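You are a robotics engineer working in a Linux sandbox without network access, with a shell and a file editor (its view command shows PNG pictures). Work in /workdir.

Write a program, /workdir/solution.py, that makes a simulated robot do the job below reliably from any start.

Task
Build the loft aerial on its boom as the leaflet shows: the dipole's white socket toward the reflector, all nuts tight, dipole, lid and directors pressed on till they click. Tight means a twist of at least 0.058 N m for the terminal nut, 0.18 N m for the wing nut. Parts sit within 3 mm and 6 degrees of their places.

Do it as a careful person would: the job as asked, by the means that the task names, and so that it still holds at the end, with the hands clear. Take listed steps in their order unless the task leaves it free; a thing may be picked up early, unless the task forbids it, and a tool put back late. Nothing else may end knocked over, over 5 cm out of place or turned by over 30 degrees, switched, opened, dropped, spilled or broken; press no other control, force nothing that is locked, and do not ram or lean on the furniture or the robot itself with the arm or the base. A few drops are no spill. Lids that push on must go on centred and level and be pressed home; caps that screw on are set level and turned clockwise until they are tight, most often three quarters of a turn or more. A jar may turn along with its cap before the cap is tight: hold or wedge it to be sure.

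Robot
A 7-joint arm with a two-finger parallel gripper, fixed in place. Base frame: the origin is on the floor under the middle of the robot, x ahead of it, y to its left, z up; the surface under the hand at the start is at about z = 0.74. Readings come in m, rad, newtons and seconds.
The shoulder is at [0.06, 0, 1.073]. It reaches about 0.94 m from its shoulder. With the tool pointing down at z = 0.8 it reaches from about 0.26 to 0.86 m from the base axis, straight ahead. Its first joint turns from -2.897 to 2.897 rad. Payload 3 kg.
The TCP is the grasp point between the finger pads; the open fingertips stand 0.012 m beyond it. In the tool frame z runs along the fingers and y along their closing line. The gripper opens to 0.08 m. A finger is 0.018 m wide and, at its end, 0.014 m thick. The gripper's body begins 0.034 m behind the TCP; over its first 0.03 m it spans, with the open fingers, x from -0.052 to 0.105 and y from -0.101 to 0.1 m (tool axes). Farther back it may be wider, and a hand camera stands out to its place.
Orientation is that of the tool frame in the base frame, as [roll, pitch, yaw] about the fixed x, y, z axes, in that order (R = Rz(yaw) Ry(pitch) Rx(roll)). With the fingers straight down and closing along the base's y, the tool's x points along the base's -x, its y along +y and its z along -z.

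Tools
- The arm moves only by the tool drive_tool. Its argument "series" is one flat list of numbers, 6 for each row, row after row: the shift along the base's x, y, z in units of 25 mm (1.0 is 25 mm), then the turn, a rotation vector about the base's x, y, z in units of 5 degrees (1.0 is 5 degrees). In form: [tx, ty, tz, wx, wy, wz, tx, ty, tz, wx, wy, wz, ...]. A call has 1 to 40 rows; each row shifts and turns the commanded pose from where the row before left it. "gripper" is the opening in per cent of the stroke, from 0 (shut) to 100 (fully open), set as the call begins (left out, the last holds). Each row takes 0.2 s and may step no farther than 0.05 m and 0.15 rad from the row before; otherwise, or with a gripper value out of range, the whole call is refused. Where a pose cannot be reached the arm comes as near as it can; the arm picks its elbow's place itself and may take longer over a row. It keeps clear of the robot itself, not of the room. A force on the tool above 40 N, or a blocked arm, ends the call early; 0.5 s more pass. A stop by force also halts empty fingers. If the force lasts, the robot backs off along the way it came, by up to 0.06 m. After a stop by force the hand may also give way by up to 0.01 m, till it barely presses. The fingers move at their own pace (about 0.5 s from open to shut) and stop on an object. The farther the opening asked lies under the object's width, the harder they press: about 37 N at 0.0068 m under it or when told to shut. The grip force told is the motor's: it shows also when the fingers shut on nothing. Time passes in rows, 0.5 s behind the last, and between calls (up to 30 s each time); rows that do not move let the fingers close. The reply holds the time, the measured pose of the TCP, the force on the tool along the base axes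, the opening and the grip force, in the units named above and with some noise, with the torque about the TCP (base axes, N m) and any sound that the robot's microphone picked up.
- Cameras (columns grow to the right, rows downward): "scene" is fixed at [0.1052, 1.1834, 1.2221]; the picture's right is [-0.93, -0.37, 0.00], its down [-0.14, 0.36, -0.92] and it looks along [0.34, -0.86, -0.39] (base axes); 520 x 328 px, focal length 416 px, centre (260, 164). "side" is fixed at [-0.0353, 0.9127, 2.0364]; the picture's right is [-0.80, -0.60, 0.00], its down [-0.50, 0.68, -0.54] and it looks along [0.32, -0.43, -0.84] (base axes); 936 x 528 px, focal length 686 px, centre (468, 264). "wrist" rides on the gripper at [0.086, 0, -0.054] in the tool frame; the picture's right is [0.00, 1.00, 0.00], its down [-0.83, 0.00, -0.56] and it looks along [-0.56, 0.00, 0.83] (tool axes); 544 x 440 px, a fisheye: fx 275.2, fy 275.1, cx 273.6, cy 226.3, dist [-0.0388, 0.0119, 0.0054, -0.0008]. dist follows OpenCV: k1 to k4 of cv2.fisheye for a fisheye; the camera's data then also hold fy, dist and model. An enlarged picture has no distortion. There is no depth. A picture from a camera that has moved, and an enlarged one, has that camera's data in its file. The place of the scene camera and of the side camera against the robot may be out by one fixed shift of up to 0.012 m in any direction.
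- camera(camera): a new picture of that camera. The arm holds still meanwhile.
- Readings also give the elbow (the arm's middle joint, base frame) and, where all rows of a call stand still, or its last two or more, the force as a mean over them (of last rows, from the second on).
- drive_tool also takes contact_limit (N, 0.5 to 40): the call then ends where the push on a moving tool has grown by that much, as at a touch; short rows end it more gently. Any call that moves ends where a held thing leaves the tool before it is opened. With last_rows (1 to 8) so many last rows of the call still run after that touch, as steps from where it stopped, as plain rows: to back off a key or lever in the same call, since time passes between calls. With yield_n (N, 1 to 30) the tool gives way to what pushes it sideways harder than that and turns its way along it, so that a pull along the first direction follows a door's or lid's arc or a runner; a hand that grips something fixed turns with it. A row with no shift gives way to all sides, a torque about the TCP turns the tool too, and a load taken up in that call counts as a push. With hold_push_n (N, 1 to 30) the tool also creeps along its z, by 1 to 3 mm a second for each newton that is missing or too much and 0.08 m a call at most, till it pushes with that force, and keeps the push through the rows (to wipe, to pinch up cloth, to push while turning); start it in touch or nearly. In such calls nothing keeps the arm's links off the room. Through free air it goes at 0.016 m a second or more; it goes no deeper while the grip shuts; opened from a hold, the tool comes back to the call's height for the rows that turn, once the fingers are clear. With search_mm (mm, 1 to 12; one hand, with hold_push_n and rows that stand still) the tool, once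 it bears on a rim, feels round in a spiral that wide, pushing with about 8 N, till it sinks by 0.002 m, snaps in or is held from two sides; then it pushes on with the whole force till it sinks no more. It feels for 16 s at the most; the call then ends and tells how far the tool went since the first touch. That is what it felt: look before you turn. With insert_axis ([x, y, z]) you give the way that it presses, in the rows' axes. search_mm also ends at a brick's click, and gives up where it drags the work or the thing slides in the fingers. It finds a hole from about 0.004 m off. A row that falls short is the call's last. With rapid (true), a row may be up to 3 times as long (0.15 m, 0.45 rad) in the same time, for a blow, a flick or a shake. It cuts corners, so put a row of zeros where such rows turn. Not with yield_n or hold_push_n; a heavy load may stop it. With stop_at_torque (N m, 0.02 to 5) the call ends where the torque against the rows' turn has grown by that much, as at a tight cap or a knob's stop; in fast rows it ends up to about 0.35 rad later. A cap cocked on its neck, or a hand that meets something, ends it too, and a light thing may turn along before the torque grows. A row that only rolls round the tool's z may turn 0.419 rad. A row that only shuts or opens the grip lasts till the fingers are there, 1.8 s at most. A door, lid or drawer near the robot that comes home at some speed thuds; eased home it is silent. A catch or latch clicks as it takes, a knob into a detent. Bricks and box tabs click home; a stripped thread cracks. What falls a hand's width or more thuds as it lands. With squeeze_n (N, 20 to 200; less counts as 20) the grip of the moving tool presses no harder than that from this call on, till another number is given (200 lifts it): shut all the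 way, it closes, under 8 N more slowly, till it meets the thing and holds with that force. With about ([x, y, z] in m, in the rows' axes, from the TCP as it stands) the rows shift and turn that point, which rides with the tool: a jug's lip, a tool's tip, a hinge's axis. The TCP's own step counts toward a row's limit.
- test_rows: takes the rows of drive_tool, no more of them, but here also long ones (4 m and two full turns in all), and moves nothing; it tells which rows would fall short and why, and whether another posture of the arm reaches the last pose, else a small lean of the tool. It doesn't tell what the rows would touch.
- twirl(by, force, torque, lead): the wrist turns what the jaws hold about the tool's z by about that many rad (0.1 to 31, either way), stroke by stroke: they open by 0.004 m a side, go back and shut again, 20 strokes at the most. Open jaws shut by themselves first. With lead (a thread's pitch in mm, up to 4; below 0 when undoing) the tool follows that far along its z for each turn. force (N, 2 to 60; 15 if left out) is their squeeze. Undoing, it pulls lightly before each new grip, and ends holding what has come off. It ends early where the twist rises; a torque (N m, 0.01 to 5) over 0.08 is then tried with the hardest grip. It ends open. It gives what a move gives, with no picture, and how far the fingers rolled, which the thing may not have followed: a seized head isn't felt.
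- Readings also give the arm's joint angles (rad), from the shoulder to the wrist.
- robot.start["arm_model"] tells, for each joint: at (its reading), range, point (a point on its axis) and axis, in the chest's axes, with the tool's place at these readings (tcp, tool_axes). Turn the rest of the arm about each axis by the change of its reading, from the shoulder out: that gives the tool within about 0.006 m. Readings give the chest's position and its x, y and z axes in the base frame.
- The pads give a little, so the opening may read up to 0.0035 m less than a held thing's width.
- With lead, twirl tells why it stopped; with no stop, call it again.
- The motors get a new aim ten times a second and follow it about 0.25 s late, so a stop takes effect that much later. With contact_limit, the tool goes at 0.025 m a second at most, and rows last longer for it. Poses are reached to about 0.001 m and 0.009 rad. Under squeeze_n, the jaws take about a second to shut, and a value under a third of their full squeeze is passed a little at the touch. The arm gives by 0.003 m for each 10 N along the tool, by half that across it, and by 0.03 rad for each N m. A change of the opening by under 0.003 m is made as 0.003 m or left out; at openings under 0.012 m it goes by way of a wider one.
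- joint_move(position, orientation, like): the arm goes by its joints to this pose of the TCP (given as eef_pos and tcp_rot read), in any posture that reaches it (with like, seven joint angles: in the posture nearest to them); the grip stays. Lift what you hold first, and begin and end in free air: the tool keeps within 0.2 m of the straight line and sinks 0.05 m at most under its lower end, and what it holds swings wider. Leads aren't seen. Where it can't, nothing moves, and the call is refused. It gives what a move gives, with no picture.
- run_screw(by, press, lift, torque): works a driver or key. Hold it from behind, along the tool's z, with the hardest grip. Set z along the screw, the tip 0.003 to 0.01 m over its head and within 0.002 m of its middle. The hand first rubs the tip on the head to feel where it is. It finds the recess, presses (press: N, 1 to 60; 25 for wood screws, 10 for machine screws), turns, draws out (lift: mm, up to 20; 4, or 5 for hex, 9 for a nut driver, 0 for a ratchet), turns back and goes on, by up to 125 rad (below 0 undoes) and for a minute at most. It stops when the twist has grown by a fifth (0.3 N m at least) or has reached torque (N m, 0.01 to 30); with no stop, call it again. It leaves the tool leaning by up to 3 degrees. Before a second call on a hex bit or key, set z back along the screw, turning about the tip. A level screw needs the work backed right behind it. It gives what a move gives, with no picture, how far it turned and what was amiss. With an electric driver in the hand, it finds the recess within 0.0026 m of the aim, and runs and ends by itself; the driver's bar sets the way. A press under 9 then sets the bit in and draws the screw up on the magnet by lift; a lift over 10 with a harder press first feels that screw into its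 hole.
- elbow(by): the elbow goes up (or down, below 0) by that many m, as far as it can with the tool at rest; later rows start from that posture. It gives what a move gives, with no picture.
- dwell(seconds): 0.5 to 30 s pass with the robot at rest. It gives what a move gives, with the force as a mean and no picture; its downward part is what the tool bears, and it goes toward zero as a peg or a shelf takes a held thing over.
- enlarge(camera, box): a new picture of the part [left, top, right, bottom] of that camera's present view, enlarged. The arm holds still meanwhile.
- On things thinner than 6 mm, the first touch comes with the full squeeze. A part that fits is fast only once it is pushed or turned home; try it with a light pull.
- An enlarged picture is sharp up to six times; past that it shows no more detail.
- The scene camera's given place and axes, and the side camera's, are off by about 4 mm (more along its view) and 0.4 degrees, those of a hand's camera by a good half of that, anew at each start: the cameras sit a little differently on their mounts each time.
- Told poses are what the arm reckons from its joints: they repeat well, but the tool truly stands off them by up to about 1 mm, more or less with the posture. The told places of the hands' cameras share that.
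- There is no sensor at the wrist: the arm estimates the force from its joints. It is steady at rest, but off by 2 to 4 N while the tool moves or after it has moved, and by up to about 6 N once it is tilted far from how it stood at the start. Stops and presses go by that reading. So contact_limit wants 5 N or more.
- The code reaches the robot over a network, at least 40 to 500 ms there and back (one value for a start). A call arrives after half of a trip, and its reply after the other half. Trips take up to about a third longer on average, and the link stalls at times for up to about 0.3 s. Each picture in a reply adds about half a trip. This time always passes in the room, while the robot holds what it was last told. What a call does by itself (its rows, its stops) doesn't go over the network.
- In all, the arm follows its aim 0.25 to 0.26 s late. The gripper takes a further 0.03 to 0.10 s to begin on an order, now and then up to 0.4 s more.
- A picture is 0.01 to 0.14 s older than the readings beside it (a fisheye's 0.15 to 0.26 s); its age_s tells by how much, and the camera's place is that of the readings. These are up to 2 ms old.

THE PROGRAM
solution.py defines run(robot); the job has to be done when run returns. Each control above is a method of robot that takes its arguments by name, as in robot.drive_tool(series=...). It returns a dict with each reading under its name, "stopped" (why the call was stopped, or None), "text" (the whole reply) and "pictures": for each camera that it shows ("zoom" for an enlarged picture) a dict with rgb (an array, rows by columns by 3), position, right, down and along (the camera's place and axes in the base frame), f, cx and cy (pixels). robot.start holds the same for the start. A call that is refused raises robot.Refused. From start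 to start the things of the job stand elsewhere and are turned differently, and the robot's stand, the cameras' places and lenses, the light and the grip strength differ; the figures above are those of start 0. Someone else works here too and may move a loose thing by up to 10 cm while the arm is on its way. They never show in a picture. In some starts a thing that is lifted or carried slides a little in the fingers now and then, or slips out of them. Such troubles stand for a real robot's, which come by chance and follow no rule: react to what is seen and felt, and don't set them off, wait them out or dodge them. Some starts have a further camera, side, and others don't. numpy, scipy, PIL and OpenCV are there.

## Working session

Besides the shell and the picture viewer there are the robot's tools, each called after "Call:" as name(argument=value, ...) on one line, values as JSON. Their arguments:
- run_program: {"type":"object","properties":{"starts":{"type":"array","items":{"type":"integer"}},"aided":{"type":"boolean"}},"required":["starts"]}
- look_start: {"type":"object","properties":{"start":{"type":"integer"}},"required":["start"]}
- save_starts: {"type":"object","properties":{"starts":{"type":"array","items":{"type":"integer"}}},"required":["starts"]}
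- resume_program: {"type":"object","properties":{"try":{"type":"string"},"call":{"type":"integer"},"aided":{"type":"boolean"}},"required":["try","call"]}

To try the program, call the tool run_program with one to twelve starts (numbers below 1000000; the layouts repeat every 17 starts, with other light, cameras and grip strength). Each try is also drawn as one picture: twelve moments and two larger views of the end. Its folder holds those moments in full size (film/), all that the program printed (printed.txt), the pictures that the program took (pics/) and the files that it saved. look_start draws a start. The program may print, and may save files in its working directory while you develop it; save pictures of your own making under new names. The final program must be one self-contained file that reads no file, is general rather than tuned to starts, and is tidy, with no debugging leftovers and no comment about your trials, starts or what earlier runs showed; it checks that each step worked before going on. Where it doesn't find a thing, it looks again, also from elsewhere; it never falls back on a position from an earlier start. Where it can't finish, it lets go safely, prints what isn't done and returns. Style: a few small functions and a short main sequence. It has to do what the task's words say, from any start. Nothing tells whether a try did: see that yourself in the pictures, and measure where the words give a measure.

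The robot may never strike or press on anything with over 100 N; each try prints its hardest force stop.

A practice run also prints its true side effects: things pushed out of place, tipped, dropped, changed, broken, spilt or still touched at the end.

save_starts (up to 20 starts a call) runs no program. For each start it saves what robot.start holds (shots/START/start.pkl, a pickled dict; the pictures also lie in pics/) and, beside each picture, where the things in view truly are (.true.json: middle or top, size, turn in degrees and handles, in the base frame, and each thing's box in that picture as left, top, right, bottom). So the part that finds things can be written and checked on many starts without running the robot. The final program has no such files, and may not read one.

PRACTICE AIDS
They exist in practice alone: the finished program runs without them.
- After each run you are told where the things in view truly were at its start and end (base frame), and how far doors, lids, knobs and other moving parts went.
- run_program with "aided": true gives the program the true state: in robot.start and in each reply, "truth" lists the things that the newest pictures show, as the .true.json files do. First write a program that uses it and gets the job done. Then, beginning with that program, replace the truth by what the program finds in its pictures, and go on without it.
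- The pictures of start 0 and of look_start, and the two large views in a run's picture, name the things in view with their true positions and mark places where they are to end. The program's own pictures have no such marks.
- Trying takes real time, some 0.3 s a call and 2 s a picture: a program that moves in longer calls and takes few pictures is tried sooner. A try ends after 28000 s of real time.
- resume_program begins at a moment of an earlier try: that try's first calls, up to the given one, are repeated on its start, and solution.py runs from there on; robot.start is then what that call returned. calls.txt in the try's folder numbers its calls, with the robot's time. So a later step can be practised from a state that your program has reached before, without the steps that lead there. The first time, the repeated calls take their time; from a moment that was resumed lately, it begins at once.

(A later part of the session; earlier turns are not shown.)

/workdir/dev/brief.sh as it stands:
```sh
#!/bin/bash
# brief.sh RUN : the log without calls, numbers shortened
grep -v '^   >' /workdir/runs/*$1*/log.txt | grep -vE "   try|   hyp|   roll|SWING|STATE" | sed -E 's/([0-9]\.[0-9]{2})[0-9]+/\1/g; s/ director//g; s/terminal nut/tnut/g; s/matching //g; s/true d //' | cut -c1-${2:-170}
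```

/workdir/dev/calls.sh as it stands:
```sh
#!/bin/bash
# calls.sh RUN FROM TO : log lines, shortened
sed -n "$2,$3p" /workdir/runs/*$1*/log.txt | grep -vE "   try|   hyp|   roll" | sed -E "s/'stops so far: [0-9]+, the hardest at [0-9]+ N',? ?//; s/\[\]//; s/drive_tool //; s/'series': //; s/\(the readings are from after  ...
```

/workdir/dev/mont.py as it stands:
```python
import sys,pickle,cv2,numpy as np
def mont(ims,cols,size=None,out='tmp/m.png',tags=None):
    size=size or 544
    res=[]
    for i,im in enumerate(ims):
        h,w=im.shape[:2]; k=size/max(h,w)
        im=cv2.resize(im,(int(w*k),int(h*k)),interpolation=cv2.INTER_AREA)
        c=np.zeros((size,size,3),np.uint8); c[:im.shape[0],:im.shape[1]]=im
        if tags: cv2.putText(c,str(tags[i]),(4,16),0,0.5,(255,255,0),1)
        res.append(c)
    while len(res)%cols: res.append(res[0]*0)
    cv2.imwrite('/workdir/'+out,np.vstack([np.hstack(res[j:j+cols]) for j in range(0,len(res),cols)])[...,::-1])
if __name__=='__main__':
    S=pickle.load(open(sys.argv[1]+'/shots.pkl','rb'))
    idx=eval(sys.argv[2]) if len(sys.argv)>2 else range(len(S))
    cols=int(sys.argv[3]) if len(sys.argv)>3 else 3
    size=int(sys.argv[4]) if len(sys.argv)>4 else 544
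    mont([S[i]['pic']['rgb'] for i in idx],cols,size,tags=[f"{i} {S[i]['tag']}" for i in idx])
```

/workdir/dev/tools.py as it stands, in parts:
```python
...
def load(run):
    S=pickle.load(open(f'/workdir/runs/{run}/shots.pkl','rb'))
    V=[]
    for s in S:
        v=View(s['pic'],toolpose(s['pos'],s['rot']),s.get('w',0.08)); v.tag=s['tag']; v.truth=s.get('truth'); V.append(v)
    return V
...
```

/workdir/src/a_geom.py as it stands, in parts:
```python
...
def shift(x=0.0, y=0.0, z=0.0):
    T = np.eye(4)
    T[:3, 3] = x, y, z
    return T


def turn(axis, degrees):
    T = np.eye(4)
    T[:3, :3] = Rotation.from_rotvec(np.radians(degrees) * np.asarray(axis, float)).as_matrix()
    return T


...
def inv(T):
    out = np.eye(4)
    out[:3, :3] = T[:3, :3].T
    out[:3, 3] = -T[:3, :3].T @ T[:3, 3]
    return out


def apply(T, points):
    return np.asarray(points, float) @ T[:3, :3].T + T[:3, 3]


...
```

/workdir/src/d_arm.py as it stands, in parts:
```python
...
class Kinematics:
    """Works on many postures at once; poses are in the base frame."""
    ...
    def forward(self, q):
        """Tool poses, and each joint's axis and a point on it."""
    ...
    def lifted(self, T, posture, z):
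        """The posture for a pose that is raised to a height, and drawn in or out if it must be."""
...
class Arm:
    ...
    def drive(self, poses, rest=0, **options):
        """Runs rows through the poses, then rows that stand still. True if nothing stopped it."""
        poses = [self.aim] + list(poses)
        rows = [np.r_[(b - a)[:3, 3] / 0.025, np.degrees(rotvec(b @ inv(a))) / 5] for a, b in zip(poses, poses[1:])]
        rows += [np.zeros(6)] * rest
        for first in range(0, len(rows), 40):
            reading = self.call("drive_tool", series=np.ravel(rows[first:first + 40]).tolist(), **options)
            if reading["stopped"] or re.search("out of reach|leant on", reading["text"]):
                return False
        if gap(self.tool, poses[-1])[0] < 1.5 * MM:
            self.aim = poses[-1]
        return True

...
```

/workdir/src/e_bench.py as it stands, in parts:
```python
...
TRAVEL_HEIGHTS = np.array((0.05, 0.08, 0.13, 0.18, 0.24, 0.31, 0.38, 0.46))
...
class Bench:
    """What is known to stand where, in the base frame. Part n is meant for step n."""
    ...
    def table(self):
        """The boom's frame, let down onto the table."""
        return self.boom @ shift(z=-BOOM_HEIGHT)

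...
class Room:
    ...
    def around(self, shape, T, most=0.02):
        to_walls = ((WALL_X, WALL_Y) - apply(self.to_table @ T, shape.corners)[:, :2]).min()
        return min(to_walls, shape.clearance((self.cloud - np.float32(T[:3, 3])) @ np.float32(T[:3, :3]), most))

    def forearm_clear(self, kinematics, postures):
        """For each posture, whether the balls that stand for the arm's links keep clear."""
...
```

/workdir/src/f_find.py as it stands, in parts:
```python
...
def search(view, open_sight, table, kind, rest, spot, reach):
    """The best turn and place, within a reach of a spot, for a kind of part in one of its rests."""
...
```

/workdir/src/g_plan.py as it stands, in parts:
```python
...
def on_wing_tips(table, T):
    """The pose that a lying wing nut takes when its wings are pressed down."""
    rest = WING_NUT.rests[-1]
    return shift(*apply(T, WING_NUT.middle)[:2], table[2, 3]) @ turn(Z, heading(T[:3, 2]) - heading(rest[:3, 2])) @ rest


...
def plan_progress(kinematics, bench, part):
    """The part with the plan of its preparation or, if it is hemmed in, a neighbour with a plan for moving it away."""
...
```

```bash
cd /workdir; dev/brief.sh 033_start218 200 | grep -n -E "STEP|TROUBLE" | head -30; grep -n "twirl" runs/033_start218/log.txt | cut -c1-420
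```

```text
23:==== STEP 0 reflector t 76.7
43:==== STEP 1 wing nut t 225.3
68:==== STEP 2 dipole t 535.6
77:==== STEP 3 board t 594.7
89:==== STEP 4 tnut t 636.5
108:TROUBLE the tnut did not come tight
223:TROUBLE the tnut was not found
342:TROUBLE the tnut was not found
493:TROUBLE the tnut was not found
569:TROUBLE the tnut was not found
723:TROUBLE the tnut was not found
461:   > 850.0 twirl {'by': 20, 'force': 20, 'torque': 0.08, 'lead': 0.65} p [0.2235, 0.5556, 0.8673] F [-0.3, -1.1, -1.2] Tz 0.16 w 0.0216 0.0  ['fingers rolled: 19.024', 'strokes: 7']
462:   > 927.1 twirl {'by': 20, 'force': 20, 'torque': 0.08, 'lead': 0.65} p [0.2235, 0.5555, 0.8668] F [0.1, -2.0, -0.9] Tz 0.19 w 0.0216 0.1  ['fingers rolled: 18.972', 'strokes: 8']
463:   > 948.2 twirl {'by': 20, 'force': 20, 'torque': 0.08, 'lead': 0.65} p [0.2233, 0.5564, 0.8665] F [-0.2, -1.2, -1.3] Tz 0.0 w 0.0216 0.1 the twist at the wrist rose to the torque asked for ['fingers rolled: 0.646', 'strokes: 2', 'stopped: the twist at the wrist rose to the torque asked for']
464:   > 997.3 twirl {'by': 20, 'force': 20, 'torque': 0.08, 'lead': 0.65} p [0.2233, 0.5559, 0.8667] F [-2.4, -2.4, -0.4] Tz 0.09 w 0.0218 0.1 the twist at the wrist rose to the torque asked for ['fingers rolled: 5.219', 'strokes: 8', 'stopped: the twist at the wrist rose to the torque asked for']
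465:   > 1045.0 twirl {'by': 20, 'force': 20, 'torque': 0.08, 'lead': 0.0} p [0.2238, 0.5557, 0.8666] F [-0.6, -1.7, -1.9] Tz 0.06 w 0.0216 0.0 the twist at the wrist rose to the torque asked for ['fingers rolled: 6.894', 'strokes: 6', 'stopped: the twist at the wrist rose to the torque asked for']
466:   > 1059.9 twirl {'by': 20, 'force': 20, 'torque': 0.08, 'lead': 0.0} p [0.2233, 0.5563, 0.8666] F [-1.0, -3.0, -0.4] Tz 0.12 w 0.0216 0.0 the twist at the wrist rose to the torque asked for ['fingers rolled: 1.117', 'strokes: 3', 'stopped: the twist at the wrist rose to the torque asked for']
467:   > 1073.7 twirl {'by': 20, 'force': 20, 'torque': 0.08, 'lead': 0.0} p [0.224, 0.5561, 0.8667] F [-0.7, -1.1, -0.8] Tz 0.01 w 0.0216 0.1 the twist at the wrist rose to the torque asked for ['fingers rolled: 1.239', 'strokes: 3', 'stopped: the twist at the wrist rose to the torque asked for']
468:   > 1127.1 twirl {'by': 20, 'force': 20, 'torque': 0.08, 'lead': 0.0} p [0.2234, 0.5561, 0.8666] F [-2.3, -0.3, -0.5] Tz 0.05 w 0.0216 0.1 the twist at the wrist rose to the torque asked for ['fingers rolled: 6.475', 'strokes: 8', 'stopped: the twist at the wrist rose to the torque asked for']
```

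```bash
cd /workdir; for r in runs/029_* runs/033_*; do echo -n "$(basename $r): "; grep "twirl" $r/log.txt | python3 -c "
import sys,re
out=[]
for l in sys.stdin:
    by=re.search(r\"'by': (\S+),\",l)[1]; tq=re.search(r\"'torque': ([\d.]+)\",l)[1]
    roll=re.search(r'rolled: ([-\d.]+)',l)[1]; st=re.search(r'strokes: (\d+)',l)[1]; tz=re.search(r'Tz (\S+)',l)[1]
    out.append(('%s/%s%s'%(round(float(roll),1),st,'T' if 'twist' in l else '')) + (' || ' if by=='0.5' else ''))
print(' '.join(out))"; done; ls runs/033_start218; tail -30 runs/033_start218/printed.txt | cut -c1-300
```

```text
029_start208: 
029_start209: 
029_start211: 
029_start212: 19.0/7 18.9/7 0.0/2T 0.0/2T ||  19.0/7 18.0/8T 0.0/2T 0.5/1 || 
029_start213: 19.2/7 18.9/7 0.0/2T 0.0/2T ||  19.2/7 18.4/8T 0.0/2T 0.0/2T || 
029_start214: 19.2/7 14.1/7T 1.2/3T 0.0/2T 0.0/2T ||  19.4/7 18.4/8T 0.0/2T 0.5/1 || 
029_start215: 18.5/7 18.9/7 0.7/2T 0.0/2T 0.5/2 ||  18.7/7 18.9/7 0.2/2T 0.0/2T || 
029_start216: 
029_start217: 20.0/8 17.9/9T 0.0/2T 0.5/2 ||  20.0/8 17.7/9T 0.0/2T 0.0/2T || 
029_start218: 
029_start219: 19.5/7 18.0/8T 0.4/2T 0.0/2T 0.0/2T ||  19.4/7 18.4/8T 0.0/2T 0.5/2 || 
029_start220: 19.4/7 18.0/8T 0.0/2T 0.3/2T ||  19.4/7 18.0/8T 0.0/2T 0.5/1 || 
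033_start208: 19.4/7 18.0/8T 0.0/2T 0.5/1 ||  19.5/7 18.0/8T 0.0/2T 0.3/2T || 
033_start209: 19.0/7 18.9/7 0.0/2T 0.0/2T ||  19.0/7 18.0/8T 0.4/2T 0.0/2T 0.0/2T || 
033_start211: 19.0/7 18.7/7 0.0/2T 0.0/2T ||  19.7/7 15.7/6 1.9/3T 0.0/2T 0.5/2 || 
033_start214: 19.2/7 18.5/7 0.2/2T 0.5/2 ||  19.4/7 18.4/8T 0.0/2T 0.5/1 || 
033_start215: 
033_start216: 18.7/7 18.9/7 0.2/2T 0.0/2T ||  19.4/7 18.0/8T 0.0/2T 0.5/2 || 
033_start218: 19.0/7 19.0/8 0.6/2T 5.2/8T 6.9/6T 1.1/3T 1.2/3T 6.5/8T
033_start219: 19.4/7 18.4/8T 0.0/2T 0.5/2 ||  19.4/7 18.4/8T 0.0/2T 0.5/2 || 
calls.txt
dump.pkl
film
film.png
log.txt
pics
printed.txt
solution.py
state_s0.pkl
state_s1.pkl
state_s2.pkl
state_s3.pkl
state_s4.pkl
Starting again: the terminal nut did not come tight.
Starting again: the terminal nut was not found.
Starting again: the terminal nut was not found.
Starting again: the terminal nut was not found.
Starting again: the terminal nut was not found.
Starting again: the terminal nut was not found.
Stopped: the terminal nut could not be mounted. Not mounted: terminal nut, terminal nut, lid, red director, red director, yellow director, yellow director, blue director, blue director, blue director.
```

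```bash
cd /workdir; dev/calls.sh 033_start218 445 475 260
```

```text
   > 762.0 {1, cl: 8} p [0.6607, 0.068, 0.7651] F [-0.1, -1.1, 0.1] Tz 0.0 w 0.026 0.1  
   > 763.6 {4, gripper: 0.0, squeeze_n: 60} p [0.6607, 0.068, 0.7651] F [-0.2, -1.2, -0.1] Tz 0.01 w 0.0125 27.6  
gripped 12.5 14.0 [0.2431, -0.7208, -0.099]
   > 766.0 {6, cl: 12} p [0.6606, 0.0694, 0.7998] F [-2.1, -3.8, 0.1] Tz 0.0 w 0.0125 27.3  
   > 774.8 {40} p [0.3982, 0.4793, 0.917] F [-0.6, -1.8, 0.3] Tz 0.1 w 0.0125 26.8  
   > 778.2 {14} p [0.2223, 0.5578, 0.9197] F [1.1, -2.5, -1.6] Tz 0.06 w 0.0125 26.9  
   > 779.9 joint_move {} p [0.2227, 0.5565, 0.9206] F [-1.5, -1.9, -1.4] Tz 0.05 w 0.0125 27.1  
   > 781.0 {1} p [0.223, 0.5568, 0.8862] F [-2.0, -1.3, -1.4] Tz 0.13 w 0.0125 27.0  
in hand 47 terminal nut 0.7765 [-1.1489, -0.0332, -1.7067] [0.1038, -0.0445, -0.0074] [true d [-0.9, 1.5, 2.7] tilt 1 yaw -155.0 vs -135.1] 
seat 0.6761 [-1.6585, -0.4035, -0.3901]
   > 782.9 {2, cl: 8} p [0.2232, 0.558, 0.8714] F [-0.3, -1.8, 0.6] Tz 0.09 w 0.0125 27.5  
   > 783.7 {1, cl: 8} p [0.2228, 0.5568, 0.8724] F [-2.2, -1.9, -0.6] Tz 0.05 w 0.0125 27.1  
   > 784.6 {1, cl: 8} p [0.2221, 0.5577, 0.8717] F [-1.2, -2.2, -0.4] Tz 0.03 w 0.0125 27.1  
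   > 785.5 {1, cl: 8} p [0.2226, 0.5573, 0.8722] F [-1.2, -3.0, 0.1] Tz 0.03 w 0.0125 27.2  
   > 790.8 {5, hold_push_n: 6, search_mm: 3} p [0.2229, 0.5565, 0.8676] F [-2.3, -1.7, -0.5] Tz 0.05 w 0.0125 27.1 stopped in row 5: it sank and bears again, or is held from two sides; the commanded pose is now the measured one [the tool went since the first t
   where [0.5029, 0.7411, 6.6534]
   > 850.0 twirl {by: 20, force: 20, torque: 0.08, lead: 0.65} p [0.2235, 0.5556, 0.8673] F [-0.3, -1.1, -1.2] Tz 0.16 w 0.0216 0.0  [fingers rolled: 19.024, strokes: 7]
   > 927.1 twirl {by: 20, force: 20, torque: 0.08, lead: 0.65} p [0.2235, 0.5555, 0.8668] F [0.1, -2.0, -0.9] Tz 0.19 w 0.0216 0.1  [fingers rolled: 18.972, strokes: 8]
   > 948.2 twirl {by: 20, force: 20, torque: 0.08, lead: 0.65} p [0.2233, 0.5564, 0.8665] F [-0.2, -1.2, -1.3] Tz 0.0 w 0.0216 0.1 the twist at the wrist rose to the torque asked for [fingers rolled: 0.646, strokes: 2, stopped: the twist at the wrist rose to t
   > 997.3 twirl {by: 20, force: 20, torque: 0.08, lead: 0.65} p [0.2233, 0.5559, 0.8667] F [-2.4, -2.4, -0.4] Tz 0.09 w 0.0218 0.1 the twist at the wrist rose to the torque asked for [fingers rolled: 5.219, strokes: 8, stopped: the twist at the wrist rose to 
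   > 1045.0 twirl {by: 20, force: 20, torque: 0.08, lead: 0.0} p [0.2238, 0.5557, 0.8666] F [-0.6, -1.7, -1.9] Tz 0.06 w 0.0216 0.0 the twist at the wrist rose to the torque asked for [fingers rolled: 6.894, strokes: 6, stopped: the twist at the wrist rose to 
   > 1059.9 twirl {by: 20, force: 20, torque: 0.08, lead: 0.0} p [0.2233, 0.5563, 0.8666] F [-1.0, -3.0, -0.4] Tz 0.12 w 0.0216 0.0 the twist at the wrist rose to the torque asked for [fingers rolled: 1.117, strokes: 3, stopped: the twist at the wrist rose to 
   > 1073.7 twirl {by: 20, force: 20, torque: 0.08, lead: 0.0} p [0.224, 0.5561, 0.8667] F [-0.7, -1.1, -0.8] Tz 0.01 w 0.0216 0.1 the twist at the wrist rose to the torque asked for [fingers rolled: 1.239, strokes: 3, stopped: the twist at the wrist rose to t
   > 1127.1 twirl {by: 20, force: 20, torque: 0.08, lead: 0.0} p [0.2234, 0.5561, 0.8666] F [-2.3, -0.3, -0.5] Tz 0.05 w 0.0216 0.1 the twist at the wrist rose to the torque asked for [fingers rolled: 6.475, strokes: 8, stopped: the twist at the wrist rose to 
TROUBLE the terminal nut did not come tight
   > 1129.4 {2, cl: 15} p [0.223, 0.5556, 0.9063] F [-3.0, -1.2, -1.8] Tz 0.07 w 0.0216 0.2  
   > 1132.3 {11} p [0.166, 0.559, 1.091] F [-1.7, -1.3, -1.6] Tz 0.18 w 0.0216 0.0  
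   > 1133.6 joint_move {} p [0.1661, 0.559, 1.091] F [-2.0, -1.4, -1.2] Tz 0.19 w 0.0216 0.1  
   > 1135.4 joint_move {} p [0.1662, 0.5589, 1.0911] F [-2.6, -1.6, 1.0] Tz 0.14 w 0.0216 0.1  
   > 1136.2 {1} p [0.1675, 0.559, 1.0921] F [-2.1, -2.5, 1.5] Tz 0.17 w 0.0216 0.2  
survey 48 missing [terminal nut]
```

```bash
cd /workdir; dev/brief.sh 033_start215 210 | sed -n 18,80p
```

```text
survey 13 missing ['reflector']
found reflector 0.87 0.99 0.88 [[-0.4, -0.5, 0.4] tilt 0 yaw -134.0 vs -133.8]
survey 14 missing []
==== STEP 0 reflector t 72.2
locate 15 dipole as dipole True q 0.88 sight 0.71 edges 0.93 moved 1.16 up 1.0 [[-0.7, 0.5, 0.4] tilt 0 yaw 164.0 vs 164.1]
PREP dipole hold 2 twist 0 margin 0.00 lean -30.0 -30.0 to [-0.19, 0.12] tilt [0.0, 0.0]
standoff 16 0.9 [1.98, -0.58, 0.0] 0.75 [[1.3, -0.2, 0.4] tilt 0 yaw 164.0 vs 163.3]
gripped 8.9 10.0 [-0.37, -0.14, -0.25]
down [-0.23, 0.42, -0.25]
locate 17 tnut as tnut True q 0.90 sight 0.99 edges 0.88 moved 3.50 up 0.0 [[2.1, -1.1, 0.5] tilt 90 yaw 132.0 vs 132.2]
PREP tnut hold 6 twist -42.09 margin 0.00 lean -18.0 -18.0 to [0.22, -0.13] tilt [90.0, 90.0]
standoff 18 0.97 [-1.22, 0.92, 0.0] 0.03 [[0.9, -0.2, 0.5] tilt 90 yaw 132.0 vs 132.2]
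gripped 19.5 14.0 [-0.47, 0.29, -0.55]
down [-0.81, -0.42, 1.04]
locate 19 reflector as reflector True q 0.85 sight 0.99 edges 0.83 moved 1.35 up 1.0 [[1.0, -0.3, 0.4] tilt 0 yaw -134.0 vs -133.7]
MOUNT reflector hold 0 margin 0.00 q7 0.13
standoff 20 0.97 [0.02, 0.24, 0.0] 0.03 [[1.0, -0.0, 0.4] tilt 0 yaw -134.0 vs -133.7]
gripped 1.7 2.0 [-0.19, 0.30, -0.15]
in hand 21 reflector 0.90 [-0.22, 0.05, -1.11] [0.27, 0.06, -0.31] [[1.2, -0.2, 2.1] tilt 0 yaw -90.0 vs -89.7] 
seat 0.96 [-0.79, -0.21, -0.80]
   where [0.92, 0.18, 40.99]
   where [0.92, 0.08, 40.99]
   where [1.48, 0.52, 12.18]
   where [1.32, 0.45, 12.12]
   where [-1.58, 0.52, 4.03]
   where [-1.68, 0.62, 4.03]
   where [-0.55, 0.01, 3.59]
   where [-0.51, 0.01, 3.54]
   where [-1.88, -0.15, 3.95]
   where [-1.88, -0.15, 3.95]
TROUBLE the reflector does not go over its stud
down [-0.09, -0.29, 0.34]
found reflector 0.87 0.99 0.79 [[0.3, -0.5, 0.4] tilt 0 yaw -134.0 vs -133.8]
survey 22 missing []
locate 23 reflector as reflector True q 0.77 sight 0.99 edges 0.85 moved 0.41 up 1.0 [[0.3, -0.1, 0.4] tilt 0 yaw -134.0 vs -133.7]
MOUNT reflector hold 0 margin 0.00 q7 -2.99
standoff 24 0.90 [-1.36, -0.84, 0.0] 0.07 [[-1.0, -0.9, 0.4] tilt 0 yaw -134.0 vs -133.7]
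gripped 1.7 2.0 [0.20, 0.19, 0.14]
in hand 25 reflector 0.91 [-1.22, -0.08, -1.20] [-0.29, -0.07, 0.36] [[0.0, -1.5, 2.2] tilt 0 yaw -90.0 vs -90.1] 
seat 0.88 [-0.70, 1.16, -0.95]
   where [0.36, -0.28, 40.91]
   where [0.36, -0.38, 40.91]
   where [1.93, 0.20, 12.04]
   where [1.63, 0.30, 11.94]
   where [-1.45, 0.52, 3.59]
   where [-1.55, 0.57, 3.59]
   where [-2.82, 0.03, 3.85]
   where [-2.82, 0.13, 3.75]
   where [-1.38, 0.52, 3.09]
   where [-1.39, 0.42, 3.09]
seated 26 reflector 0.90 [-0.70, -1.13, 1.57] [-0.29, -0.21, -0.15] [[-0.0, 0.0, 0.4] tilt 0 yaw -90.0 vs -89.9]
==== STEP 1 wing nut t 310.9
locate 27 wing nut as wing nut True q 0.89 sight 0.99 edges 0.97 moved 1.31 up 0.0 [[1.8, -1.7, 0.3] tilt 90 yaw -111.0 vs -111.0]
PREP wing nut hold 2 twist 0 margin 0.00 lean 32.0 32.0 to [-0.22, -0.08] tilt [90.0, 90.0]
standoff 28 0.89 [-2.74, 1.23, 0.0] 0.42 [[-0.9, -0.4, 0.3] tilt 90 yaw -111.0 vs -111.4]
gripped 8.6 13.3 [0.38, 0.45, 1.09]
TROUBLE the grip on the wing nut missed
found wing nut 0.80 0.99 0.94 [[1.1, -0.2, 0.4] tilt 121 yaw -115.0 vs -115.3]
survey 29 missing []
locate 30 wing nut as wing nut True q 0.87 sight 0.99 edges 0.95 moved 1.07 up -0.51 [[1.5, -1.2, 0.4] tilt 121 yaw -115.0 vs -115.1]
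PREP wing nut hold 1 twist 0 margin 0.00 lean -30.0 -30.0 to [-0.18, -0.06] tilt [121.0, 121.0]
   high 1.20 0.00
TROUBLE the hand was stopped on its way
```

```bash
cd /workdir; grep -n -E "TROUBLE|PREP|high|STEP" runs/033_start215/log.txt | cut -c1-150 | sed -E 's/([0-9]\.[0-9]{2})[0-9]+/\1/g' | head -40
```

```text
78:==== STEP 0 reflector t 72.2
84:PREP dipole hold 2 twist 0 margin 0.00 lean -30.0 -30.0 to [-0.19, 0.12] tilt [0.0, 0.0]
109:PREP terminal nut hold 6 twist -42.09 margin 0.00 lean -18.0 -18.0 to [0.22, -0.13] tilt [90.0, 90.0]
179:TROUBLE the reflector does not go over its stud
249:==== STEP 1 wing nut t 310.9
255:PREP wing nut hold 2 twist 0 margin 0.00 lean 32.0 32.0 to [-0.22, -0.08] tilt [90.0, 90.0]
269:TROUBLE the grip on the wing nut missed
282:PREP wing nut hold 1 twist 0 margin 0.00 lean -30.0 -30.0 to [-0.18, -0.06] tilt [121.0, 121.0]
284:   high 1.20 0.00
287:TROUBLE the hand was stopped on its way
299:PREP wing nut hold 1 twist 0 margin 0.00 lean -30.0 -30.0 to [-0.18, -0.06] tilt [121.0, 121.0]
301:   high 1.20 0.00
304:TROUBLE the hand was stopped on its way
316:TROUBLE the hand cannot get at the wing nut
322:PREP wing nut hold 1 twist 0 margin 0.00 lean -30.0 -30.0 to [-0.18, -0.06] tilt [121.0, 121.0]
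324:   high 1.20 0.00
327:TROUBLE the hand was stopped on its way
339:PREP wing nut hold 1 twist 0 margin 0.00 lean -30.0 -30.0 to [-0.18, -0.06] tilt [121.0, 121.0]
341:   high 1.20 0.00
344:TROUBLE the hand was stopped on its way
356:TROUBLE the hand cannot get at the wing nut
362:PREP wing nut hold 1 twist 0 margin 0.00 lean -30.0 -30.0 to [-0.18, -0.06] tilt [121.0, 121.0]
364:   high 1.20 0.00
367:TROUBLE the hand was stopped on its way
379:PREP wing nut hold 1 twist 0 margin 0.00 lean -30.0 -30.0 to [-0.18, -0.06] tilt [121.0, 121.0]
381:   high 1.20 0.00
384:TROUBLE the hand was stopped on its way
396:TROUBLE the hand cannot get at the wing nut
402:PREP wing nut hold 1 twist 0 margin 0.00 lean -30.0 -30.0 to [-0.18, -0.06] tilt [121.0, 121.0]
404:   high 1.20 0.00
407:TROUBLE the hand was stopped on its way
419:PREP wing nut hold 1 twist 0 margin 0.00 lean -30.0 -30.0 to [-0.18, -0.06] tilt [121.0, 121.0]
421:   high 1.20 0.00
424:TROUBLE the hand was stopped on its way
436:TROUBLE the hand cannot get at the wing nut
442:PREP wing nut hold 1 twist 0 margin 0.00 lean -30.0 -30.0 to [-0.18, -0.06] tilt [121.0, 121.0]
444:   high 1.20 0.00
447:TROUBLE the hand was stopped on its way
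459:PREP wing nut hold 1 twist 0 margin 0.00 lean -30.0 -30.0 to [-0.18, -0.06] tilt [121.0, 121.0]
461:   high 1.20 0.00
```

```bash
cd /workdir; sed -n '255,269p;282,290p' runs/033_start215/log.txt | sed -E "s/drive_tool //; s/'series': //; s/'//g" | cut -c1-420
```

```text
PREP wing nut hold 2 twist 0 margin 0.007 lean 32.0 32.0 to [-0.2248, -0.0861] tilt [90.0, 90.0]
   > 332.3 {4, gripper: 32.125} p [0.3729, -0.0514, 0.8386] F [-1.3, 0.8, 1.9] Tz -0.12 w 0.0257 0.1  
   > 338.8 {29} p [0.4047, -0.0025, 0.8705] F [-2.3, 0.5, 1.8] Tz -0.1 w 0.0257 0.1  
   > 340.0 {3} p [0.3349, -0.0026, 0.7916] F [0.4, 1.9, 1.6] Tz 0.1 w 0.0257 0.1  
standoff 28 0.891 [-2.7407, 1.2324, 0.0] 0.4221 [true d [-0.9, -0.4, 0.3] tilt 90 yaw -111.0 vs -111.4]
   > 342.4 {2, contact_limit: 8} p [0.3363, 0.0111, 0.7566] F [-1.4, 0.7, 0.8] Tz -0.02 w 0.0257 0.0  
   > 343.2 {1, contact_limit: 8} p [0.3363, 0.0111, 0.7567] F [-1.5, 0.6, 0.9] Tz -0.03 w 0.0257 0.1  
   > 344.0 {1, contact_limit: 8} p [0.3372, 0.0115, 0.7569] F [-2.1, 0.7, 0.9] Tz -0.02 w 0.0257 0.0  
   > 345.0 {1, contact_limit: 8} p [0.3361, 0.011, 0.7557] F [-1.7, 1.2, 1.4] Tz 0.01 w 0.0257 0.0  
   > 345.8 {1, contact_limit: 8} p [0.3367, 0.0124, 0.7571] F [-2.0, 0.7, 1.7] Tz -0.02 w 0.0257 0.0  
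   > 347.4 {4, gripper: 0.0, squeeze_n: 60} p [0.3367, 0.0122, 0.7576] F [-1.6, 1.1, 2.9] Tz -0.05 w 0.0086 43.9  
gripped 8.6 13.3 [0.3847, 0.4568, 1.0969]
   > 349.0 {4, gripper: 32.125} p [0.3367, 0.0122, 0.7566] F [-0.8, 0.7, 1.5] Tz 0.13 w 0.0257 0.1  
   > 351.2 {2, contact_limit: 12} p [0.3325, -0.0012, 0.7917] F [0.3, 1.7, -0.5] Tz -0.05 w 0.0257 0.1  
TROUBLE the grip on the wing nut missed
PREP wing nut hold 1 twist 0 margin 0.0025 lean -30.0 -30.0 to [-0.1817, -0.0681] tilt [121.0, 121.0]
   > 370.5 {4, gripper: 51.5} p [0.3656, -0.0479, 0.8378] F [-0.4, 0.4, 2.1] Tz 0.02 w 0.0416 0.2  
   high 1.2004 0.0012
   > 379.4 {40} p [0.4674, -0.1656, 0.9452] F [-2.9, -0.3, 0.8] Tz 0.48 w 0.0416 0.1  
   > 383.0 {22} p [0.4332, -0.0536, 0.8272] F [-1.0, -0.4, 0.1] Tz 0.34 w 0.0416 0.1 stopped in row 16: the force on the tool passed its limit at 55 N (the readings are from after the stop); the commanded pose is now the measured one [stops so far: 1, the hardest at 55 N, stopped in row 16: the force on the tool passed its limit at 55 N (the readings are from after the stop); the commanded pose is now the measured on
TROUBLE the hand was stopped on its way
   > 385.2 {2, contact_limit: 15} p [0.4332, -0.0538, 0.8663] F [-1.5, 1.6, -1.4] Tz 0.26 w 0.0416 0.1  [stops so far: 1, the hardest at 55 N]
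   > 390.3 {22} p [0.3855, 0.0138, 0.9904] F [-1.0, -2.0, 0.8] Tz -0.14 w 0.0416 0.0  [stops so far: 1, the hardest at 55 N]
   > 391.1 {1} p [0.3857, 0.0133, 0.9906] F [-1.1, -1.6, 1.2] Tz -0.18 w 0.0416 0.1  [stops so far: 1, the hardest at 55 N]
```

```bash
cd /workdir; dev/calls.sh 033_start215 155 179 330
```

```text
   > 189.0 {1, cl: 8} p [0.4704, 0.0583, 0.8997] F [0.1, 0.1, 0.6] Tz 0.19 w 0.0017 43.6  
   > 189.8 {1, cl: 8} p [0.4704, 0.0583, 0.8998] F [0.1, 0.1, 0.6] Tz 0.2 w 0.0017 43.9  
   > 190.6 {1, cl: 8} p [0.4701, 0.0568, 0.9007] F [-0.3, 0.4, 0.2] Tz 0.09 w 0.0017 44.1  
   > 191.7 {3, cl: 8} p [0.4703, 0.0569, 0.898] F [-0.5, -1.0, 2.1] Tz 0.11 w 0.0017 43.9 stopped in row 1: the force on the tool changed by as much as was asked; the commanded pose now lies on the rows line, as far along as the tool got ["stopped in row 1: the force on the tool changed by as much as was asked; the commanded pos
   where [0.9227, 0.1813, 40.9942]
   > 192.8 {15, cl: 6} p [0.4702, 0.0569, 0.898] F [-0.5, -0.8, 1.2] Tz 0.1 w 0.0017 43.9 stopped in row 2: the force on the tool changed by as much as was asked; the commanded pose now lies on the rows line, as far along as the tool got ["stopped in row 2: the force on the tool changed by as much as was asked; the commanded pos
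   where [0.9225, 0.0813, 40.9942]
   > 197.6 {5, hold_push_n: 10, search_mm: 3} p [0.4711, 0.0591, 0.8656] F [-1.1, -1.4, 3.1] Tz 0.12 w 0.0017 44.1 stopped in row 5: it sank and bears again, or is held from two sides; the commanded pose is now the measured one [the tool went since the first touch: [0.0008, 0.0021, -0.0326], stopped in row 5: it sank and bears a
   where [1.4886, 0.5245, 12.1815]
   > 198.7 {6, cl: 6} p [0.4711, 0.0593, 0.8655] F [-0.2, -0.2, 2.5] Tz 0.12 w 0.0017 44.0 stopped in row 3: the force on the tool changed by as much as was asked; the commanded pose now lies on the rows line, as far along as the tool got ["stopped in row 3: the force on the tool changed by as much as was asked; the commanded po
   where [1.3214, 0.459, 12.1276]
   > 203.0 {5, hold_push_n: 10, search_mm: 3} p [0.4706, 0.0617, 0.8581] F [-0.7, -0.2, 3.1] Tz 0.05 w 0.0017 44.0 stopped in row 5: it sank and bears again, or is held from two sides; the commanded pose is now the measured one [the tool went since the first touch: [-0.0006, 0.0023, -0.0071], stopped in row 5: it sank and bears 
   where [-1.5826, 0.5276, 4.0333]
   > 204.1 {3, cl: 6} p [0.4706, 0.0618, 0.8581] F [-0.6, -0.1, 1.7] Tz 0.06 w 0.0017 44.2 stopped in row 3: the force on the tool changed by as much as was asked; the commanded pose now lies on the rows line, as far along as the tool got ["stopped in row 3: the force on the tool changed by as much as was asked; the commanded po
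   where [-1.684, 0.6202, 4.0333]
   > 209.0 {5, hold_push_n: 10, search_mm: 3} p [0.4701, 0.0602, 0.8583] F [-1.3, 1.1, 1.8] Tz 0.12 w 0.002 44.1 stopped in row 5: it sank and bears again, or is held from two sides; the commanded pose is now the measured one [the tool went since the first touch: [-0.0006, -0.0018, 0.0002], stopped in row 5: it sank and bears ag
   where [-0.5536, 0.0154, 3.5979]
   > 210.1 {3, cl: 6} p [0.4701, 0.0602, 0.8582] F [-1.1, 0.8, 2.7] Tz 0.08 w 0.0017 43.5 stopped in row 2: the force on the tool changed by as much as was asked; the commanded pose now lies on the rows line, as far along as the tool got ["stopped in row 2: the force on the tool changed by as much as was asked; the commanded pos
   where [-0.5193, 0.0147, 3.5436]
   > 215.9 {5, hold_push_n: 10, search_mm: 3} p [0.469, 0.0617, 0.8584] F [-0.2, -0.5, 1.9] Tz 0.08 w 0.0017 43.8 stopped in row 5: it sank and bears again, or is held from two sides; the commanded pose is now the measured one [the tool went since the first touch: [-0.0013, 0.0017, 0.0002], stopped in row 5: it sank and bears ag
   where [-1.8849, -0.1552, 3.9563]
   > 217.1 {3, cl: 6} p [0.469, 0.0617, 0.8584] F [-0.5, 0.6, 3.8] Tz 0.03 w 0.0017 43.5 stopped in row 3: the force on the tool changed by as much as was asked; the commanded pose now lies on the rows line, as far along as the tool got ["stopped in row 3: the force on the tool changed by as much as was asked; the commanded pose
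   where [-1.8849, -0.1552, 3.9563]
   > 222.2 {5, hold_push_n: 10, search_mm: 3} p [0.4685, 0.0599, 0.8584] F [-0.6, 1.3, 2.0] Tz 0.22 w 0.0017 44.0 stopped in row 5: it sank and bears again, or is held from two sides; the commanded pose is now the measured one [the tool went since the first touch: [-0.0006, -0.0019, 0.0002], stopped in row 5: it sank and bears a
TROUBLE the reflector does not go over its stud
```

```bash
cd /workdir; ls dev; cat dev/t_plan.py; cat dev/tools.py | head -60
```

```text
base.py
brief.sh
build.sh
cal0.py
cal1.py
cal2.py
cal3.py
cal4.py
cal5.py
cal6.py
cal7.py
calls.sh
col.py
e1.py
e10.py
e11.py
e2.py
e3.py
e4.py
e5.py
e6.py
e7.py
e8.py
e9.py
fing0.py
fing1.py
fing2.py
leaf.py
log.py
main.py
mech.py
mkposes.py
mont.py
ortho.py
recal.py
shapefit.py
show.sh
st_turn.py
sub.py
t_boom.py
t_close.py
t_ik.py
t_loc.py
t_p2.py
t_p3.py
t_p4.py
t_plan.py
t_r2.py
t_rest.py
t_so.py
t_survey.py
tools.py
tri.py
v1.py
exec(open('/workdir/dev/tools.py').read())
LAY=pickle.load(open('/workdir/tmp/layouts.pkl','rb'))
def make(n):
    L=LAY[n]; b=Bench(L['boom']); b.leaflet=L['leaflet']
    for name,T in L['parts']:
        next(p for p in b.parts if p.kind.name==name and p.pose is None).pose=T
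    return b,Kinematics(L['start'])
def lean(T): return round(np.degrees(np.arcsin(-T[2,0])))
def prep(kin,b,p,out,tag):
    r=plan_progress(kin,b,p)
    if r[0] is not p: tag='!!other:'+tag
    p,r=r
    if not r: out.append(f'!!{tag}FAIL {p.kind.name} {apply(inv(b.table),p.pose[:3,3])[:2].round(3)} up={upright(p.pose)}'); return False
    g,s,d,T=r
    side=np.linalg.norm(((s.laden[1]-s.laden[0])*[[1],[1],[0],[0]])[:3,3])
    out.append(f"{tag}{p.kind.name[:3]}{b.parts.index(p)}({lean(s.tool)}>{lean(d.tool)}{' h%d'%p.kind.holds.index(g.hold)}{' side%d'%(side*1000) if side>0 else ''}{' tight' if g.margin<0.005 else ''}{' tw%d'%g.twist if g.twist else ''})")
    p.pose=T; return True
def sim(n,rng=None):
    b,kin=make(n); out=[]; t=time.time(); ok=True
    if rng is not None:
        for p in rng.choice(b.parts,4,replace=False):
            for _ in range(50):
                a=rng.uniform(0,2*np.pi); d=rng.uniform(0.03,0.1); T=about_middle(p.kind,p.pose,np.r_[d*np.cos(a),d*np.sin(a),0,0,0,rng.normal(0,0.3)])
                q=apply(inv(b.table)@T,p.shape.corners)
                if b.room(p).around(p.shape,T)>0.008 and q[:,1].min()>-0.21 and q[:,1].max()<0.3 and np.linalg.norm(T[:2,3])<max(0.9,np.linalg.norm(p.pose[:2,3])): p.pose=T; break
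    for k,p in enumerate(b.parts):
        if p.kind in (REFLECTOR,DIPOLE,LONG,MEDIUM,SHORT) and k in (0,2,7):
            for o in b.parts[k+1:]:
                if not stays_in_reach(kin,b,o): prep(kin,b,o,out,'early:')
        for _ in range(7):
            m=next(filter(None,(plan_mount(kin,b,b.room(p),p,p.pose,mg) for mg in MARGINS)),None)
            if m: break
            if not prep(kin,b,p,out,''): break
        if not m: ok=False; out.append('!!NOMOUNT '+p.kind.name)
        p.pose=b.seat(p); p.mounted=True
    return ok,out,time.time()-t
if __name__=='__main__':
    for n in eval(sys.argv[1]):
        ok,out,t=sim(n%17,np.random.default_rng(n) if n>=17 else None)
        print(n,ok,len(out),round(t),' '.join(o for o in out if len(sys.argv)>2 or '!!' in o),flush=True)
def plot(b,extra=(),k=700):
    im=np.full((int(0.75*k),int(1.4*k),3),255,'u1')
    P=lambda p:(np.c_[p[:,0]+0.5,0.5-p[:,1]]*k)
    for (s,T),c in [(t,(60,60,60)) for t in b.things()[:1]]+[(t,(200,200,200)) for t in b.things()[1:2]]+[(t,(30,30,220)) for t in b.things()[2:]]+[(t,(220,30,30)) for t in extra]:
        for so in s.solids: cv2.polylines(im,[cv2.convexHull(P(apply(inv(b.table)@T,so)).astype('i4'))],True,c)
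    r=P(apply(inv(b.table),[(0.06,0,0)]))[0].astype(int)
    for R in (0.8,0.9): cv2.circle(im,tuple(r.tolist()),int(R*k),(0,160,0))
    return im
import sys,pickle,glob,json,time
sys.path.insert(0,'/workdir/dev')
from mont import mont
for _f in sorted(glob.glob('/workdir/src/[a-y]_*.py')): exec(compile(open(_f).read(),_f,'exec'))
np.set_printoptions(precision=4,suppress=True,linewidth=160)
def toolpose(p,r):
    T=shift(*p); T[:3,:3]=Rotation.from_euler('xyz',r).as_matrix(); return T
def load(run):
    S=pickle.load(open(f'/workdir/runs/{run}/shots.pkl','rb'))
    V=[]
    for s in S:
        v=View(s['pic'],toolpose(s['pos'],s['rot']),s.get('w',0.08)); v.tag=s['tag']; v.truth=s.get('truth'); V.append(v)
    return V
def mkview(s):
    T=s['told']
    v=View(dict(rgb=cv2.imdecode(s['rgb'],1),f=s['f'],cx=s['centre'][0]+.5,cy=s['centre'][1]+.5,position=T[:3,3],right=T[:3,0],down=T[:3,1],along=T[:3,2]),s['tool'],s['opening'],s.get('tc'))
    v.camera=s['camera']; v.tag=s['tag']; return v
class Lazy:
    def __init__(s,raw): s.raw=raw; s.c={}
    def __len__(s): return len(s.raw)
    def __getitem__(s,i):
        if isinstance(i,slice): return [s[k] for k in range(*i.indices(len(s)))]
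        if i not in s.c: s.c[i]=mkview(s.raw[i])
        return s.c[i]
def undump(run):
    D=pickle.load(open(glob.glob(f'/workdir/runs/{run}*/dump.pkl')[0] if not run.startswith('/') else run+'/dump.pkl','rb'))
    D['views']=Lazy(D['views']); return D
def truth(n):
    d={}
    for f in glob.glob(f'/workdir/shots/{n%17}/pics/*.true.json'):
        for x in json.load(open(f))['things']: d[(x['name'],tuple(x['centre']))]=x
    return list(d.values())
def draw(view,items,k=1,gamma=0.75):
    im=cv2.resize((255*(view.rgb/255.)**gamma).astype('u1'),None,fx=k,fy=k,interpolation=cv2.INTER_CUBIC)
    for shape,T,bl in items:
        idx=outline(view,shape,T,bl,5000)
        for p in (view.project(apply(T,shape.points[idx]))+0.5)*k-0.5:
            cv2.circle(im,(int(p[0]*16),int(p[1]*16)),9,(255,0,255),-1,cv2.LINE_AA,4)
    return im
def data(n):
    D=undump(f'01[0-2]_start{n}'); D['boom'],C=pickle.load(open(f'/workdir/tmp/cal{n}.pkl','rb'))
    tc=np.median([mkview(s).middle_colour for s in D['views'].raw[D['n0']:D['n0']+6]],0)
    for s in D['views'].raw: s['camera']=s['told']@C; s['tc']=tc
    return D

KIND={'long director':LONG,'medium director':MEDIUM,'short director':SHORT,'matching board':BOARD,'terminal nut':TERMINAL_NUT,'wing nut':WING_NUT,'junction lid':LID,'folded dipole':DIPOLE,'reflector screen':REFLECTOR,'aerial leaflet':SHEET}
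def err(kind,T,x):
    d=(apply(T,kind.middle)-x['centre'])*1000
    tilt=np.degrees(np.arccos(np.clip(T[2,2],-1,1)))
    return d,tilt
LOGGED=[]
def log(*a): LOGGED.append(a)
def check(*a): return ''
```

View /workdir/runs/033_start215/film.png

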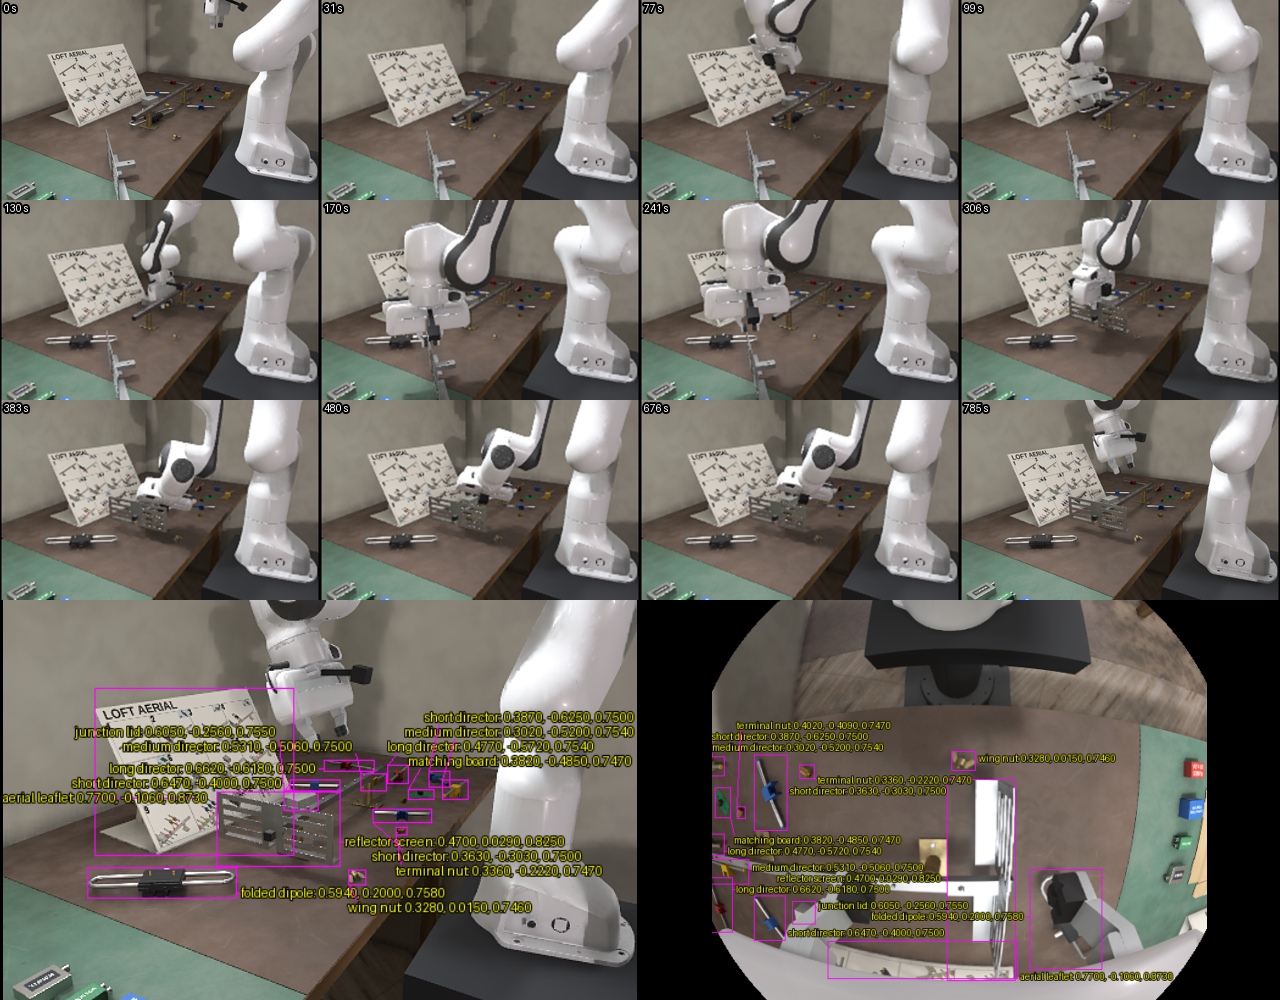

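```bash
cd /workdir; cat > dev/state.py <<'E'
exec(open('/workdir/dev/tools.py').read())
class FakeArm:
    pass
def state(run,k):
    S=pickle.load(open(glob.glob(f'/workdir/runs/{run}*/state_s{k}.pkl')[0],'rb'))
    kin=Kinematics.__new__(Kinematics); kin.__dict__.update(S['kin'])
    b=Bench(S['boom']); b.leaflet=S['leaflet']
    for p,(T,m) in zip(b.parts,S['parts']): p.pose,p.mounted=T,m
    return kin,b,S
E
cat > tmp/t1.py <<'E'
exec(open('/workdir/dev/state.py').read())
kin,b,S=state('033_start215',1)
p=b.parts[1]
T=on_wing_tips(b.table,p.pose)
T=shift(0.328,0.015,0)@turn(Z,-4)@shift(*-apply(T,p.kind.middle)[:2])@T
p.pose=T
print(apply(inv(b.table),p.middle))
o,plan=plan_progress(kin,b,p)
g,s,d,T=plan
print(p.kind.holds.index(g.hold),g.margin,s.posture,[t[:3,3] for t in s.empty], s.tool)
room=b.room()
for z in room.table[2,3]+TRAVEL_HEIGHTS:
    q=kin.lifted(s.empty[-1],s.posture,z); T=kin.forward(q[None])[0][0]
    print(z,q,T[:3,3],room.around(g.hand,T),room.forearm_clear(kin,q[None]))
E
python3 tmp/t1.py
```

```text
[-0.0011 -0.142   0.006 ]
1 0.0025 [ 0.007   0.227   0.0932  2.9034 -2.5486  0.525  -0.0479] [array([0.3237, 0.0171, 0.7564]), array([0.3125, 0.0226, 0.7781]), array([0.3125, 0.0226, 0.7914])] [[ 0.7784 -0.4384  0.4494  0.3237]
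 [-0.3797 -0.8988 -0.2192  0.0171]
 [ 0.5    -0.     -0.866   0.7564]
 [ 0.      0.      0.      1.    ]]
0.7903572403867385 [ 0.0167  0.0865  0.0662  2.9036 -2.4175  0.4041 -0.2098] [0.3424 0.0247 0.7914] -0.0075447747843407085 [ True]
0.8203572403867384 [-0.0035 -0.052   0.0482  2.9472 -2.308   0.3255 -0.3651] [0.3424 0.0247 0.8204] -0.006916605177246778 [ True]
0.8703572403867385 [-0.1299 -0.1967  0.1008  2.9278 -1.938   0.2028 -0.8157] [0.3823 0.0276 0.8704] -0.0036659202687442296 [ True]
0.9203572403867384 [ 0.007   0.227   0.0932  2.9034 -2.5486  0.525  -0.0479] [0.3237 0.0171 0.7564] 0.0033999973833560952 [ True]
0.9803572403867384 [ 0.007   0.227   0.0932  2.9034 -2.5486  0.525  -0.0479] [0.3237 0.0171 0.7564] 0.0033999973833560952 [ True]
1.0503572403867385 [ 0.007   0.227   0.0932  2.9034 -2.5486  0.525  -0.0479] [0.3237 0.0171 0.7564] 0.0033999973833560952 [ True]
1.1203572403867383 [ 0.3811 -1.052  -0.1425  2.8944 -0.5798  0.9639 -2.1449] [0.3823 0.0276 1.1204] 0.02 [ True]
1.2003572403867384 [ 0.4202 -1.0478 -0.1155  2.6958 -0.5139  1.1507 -2.2122] [0.3823 0.0276 1.2004] 0.02 [ True]
```

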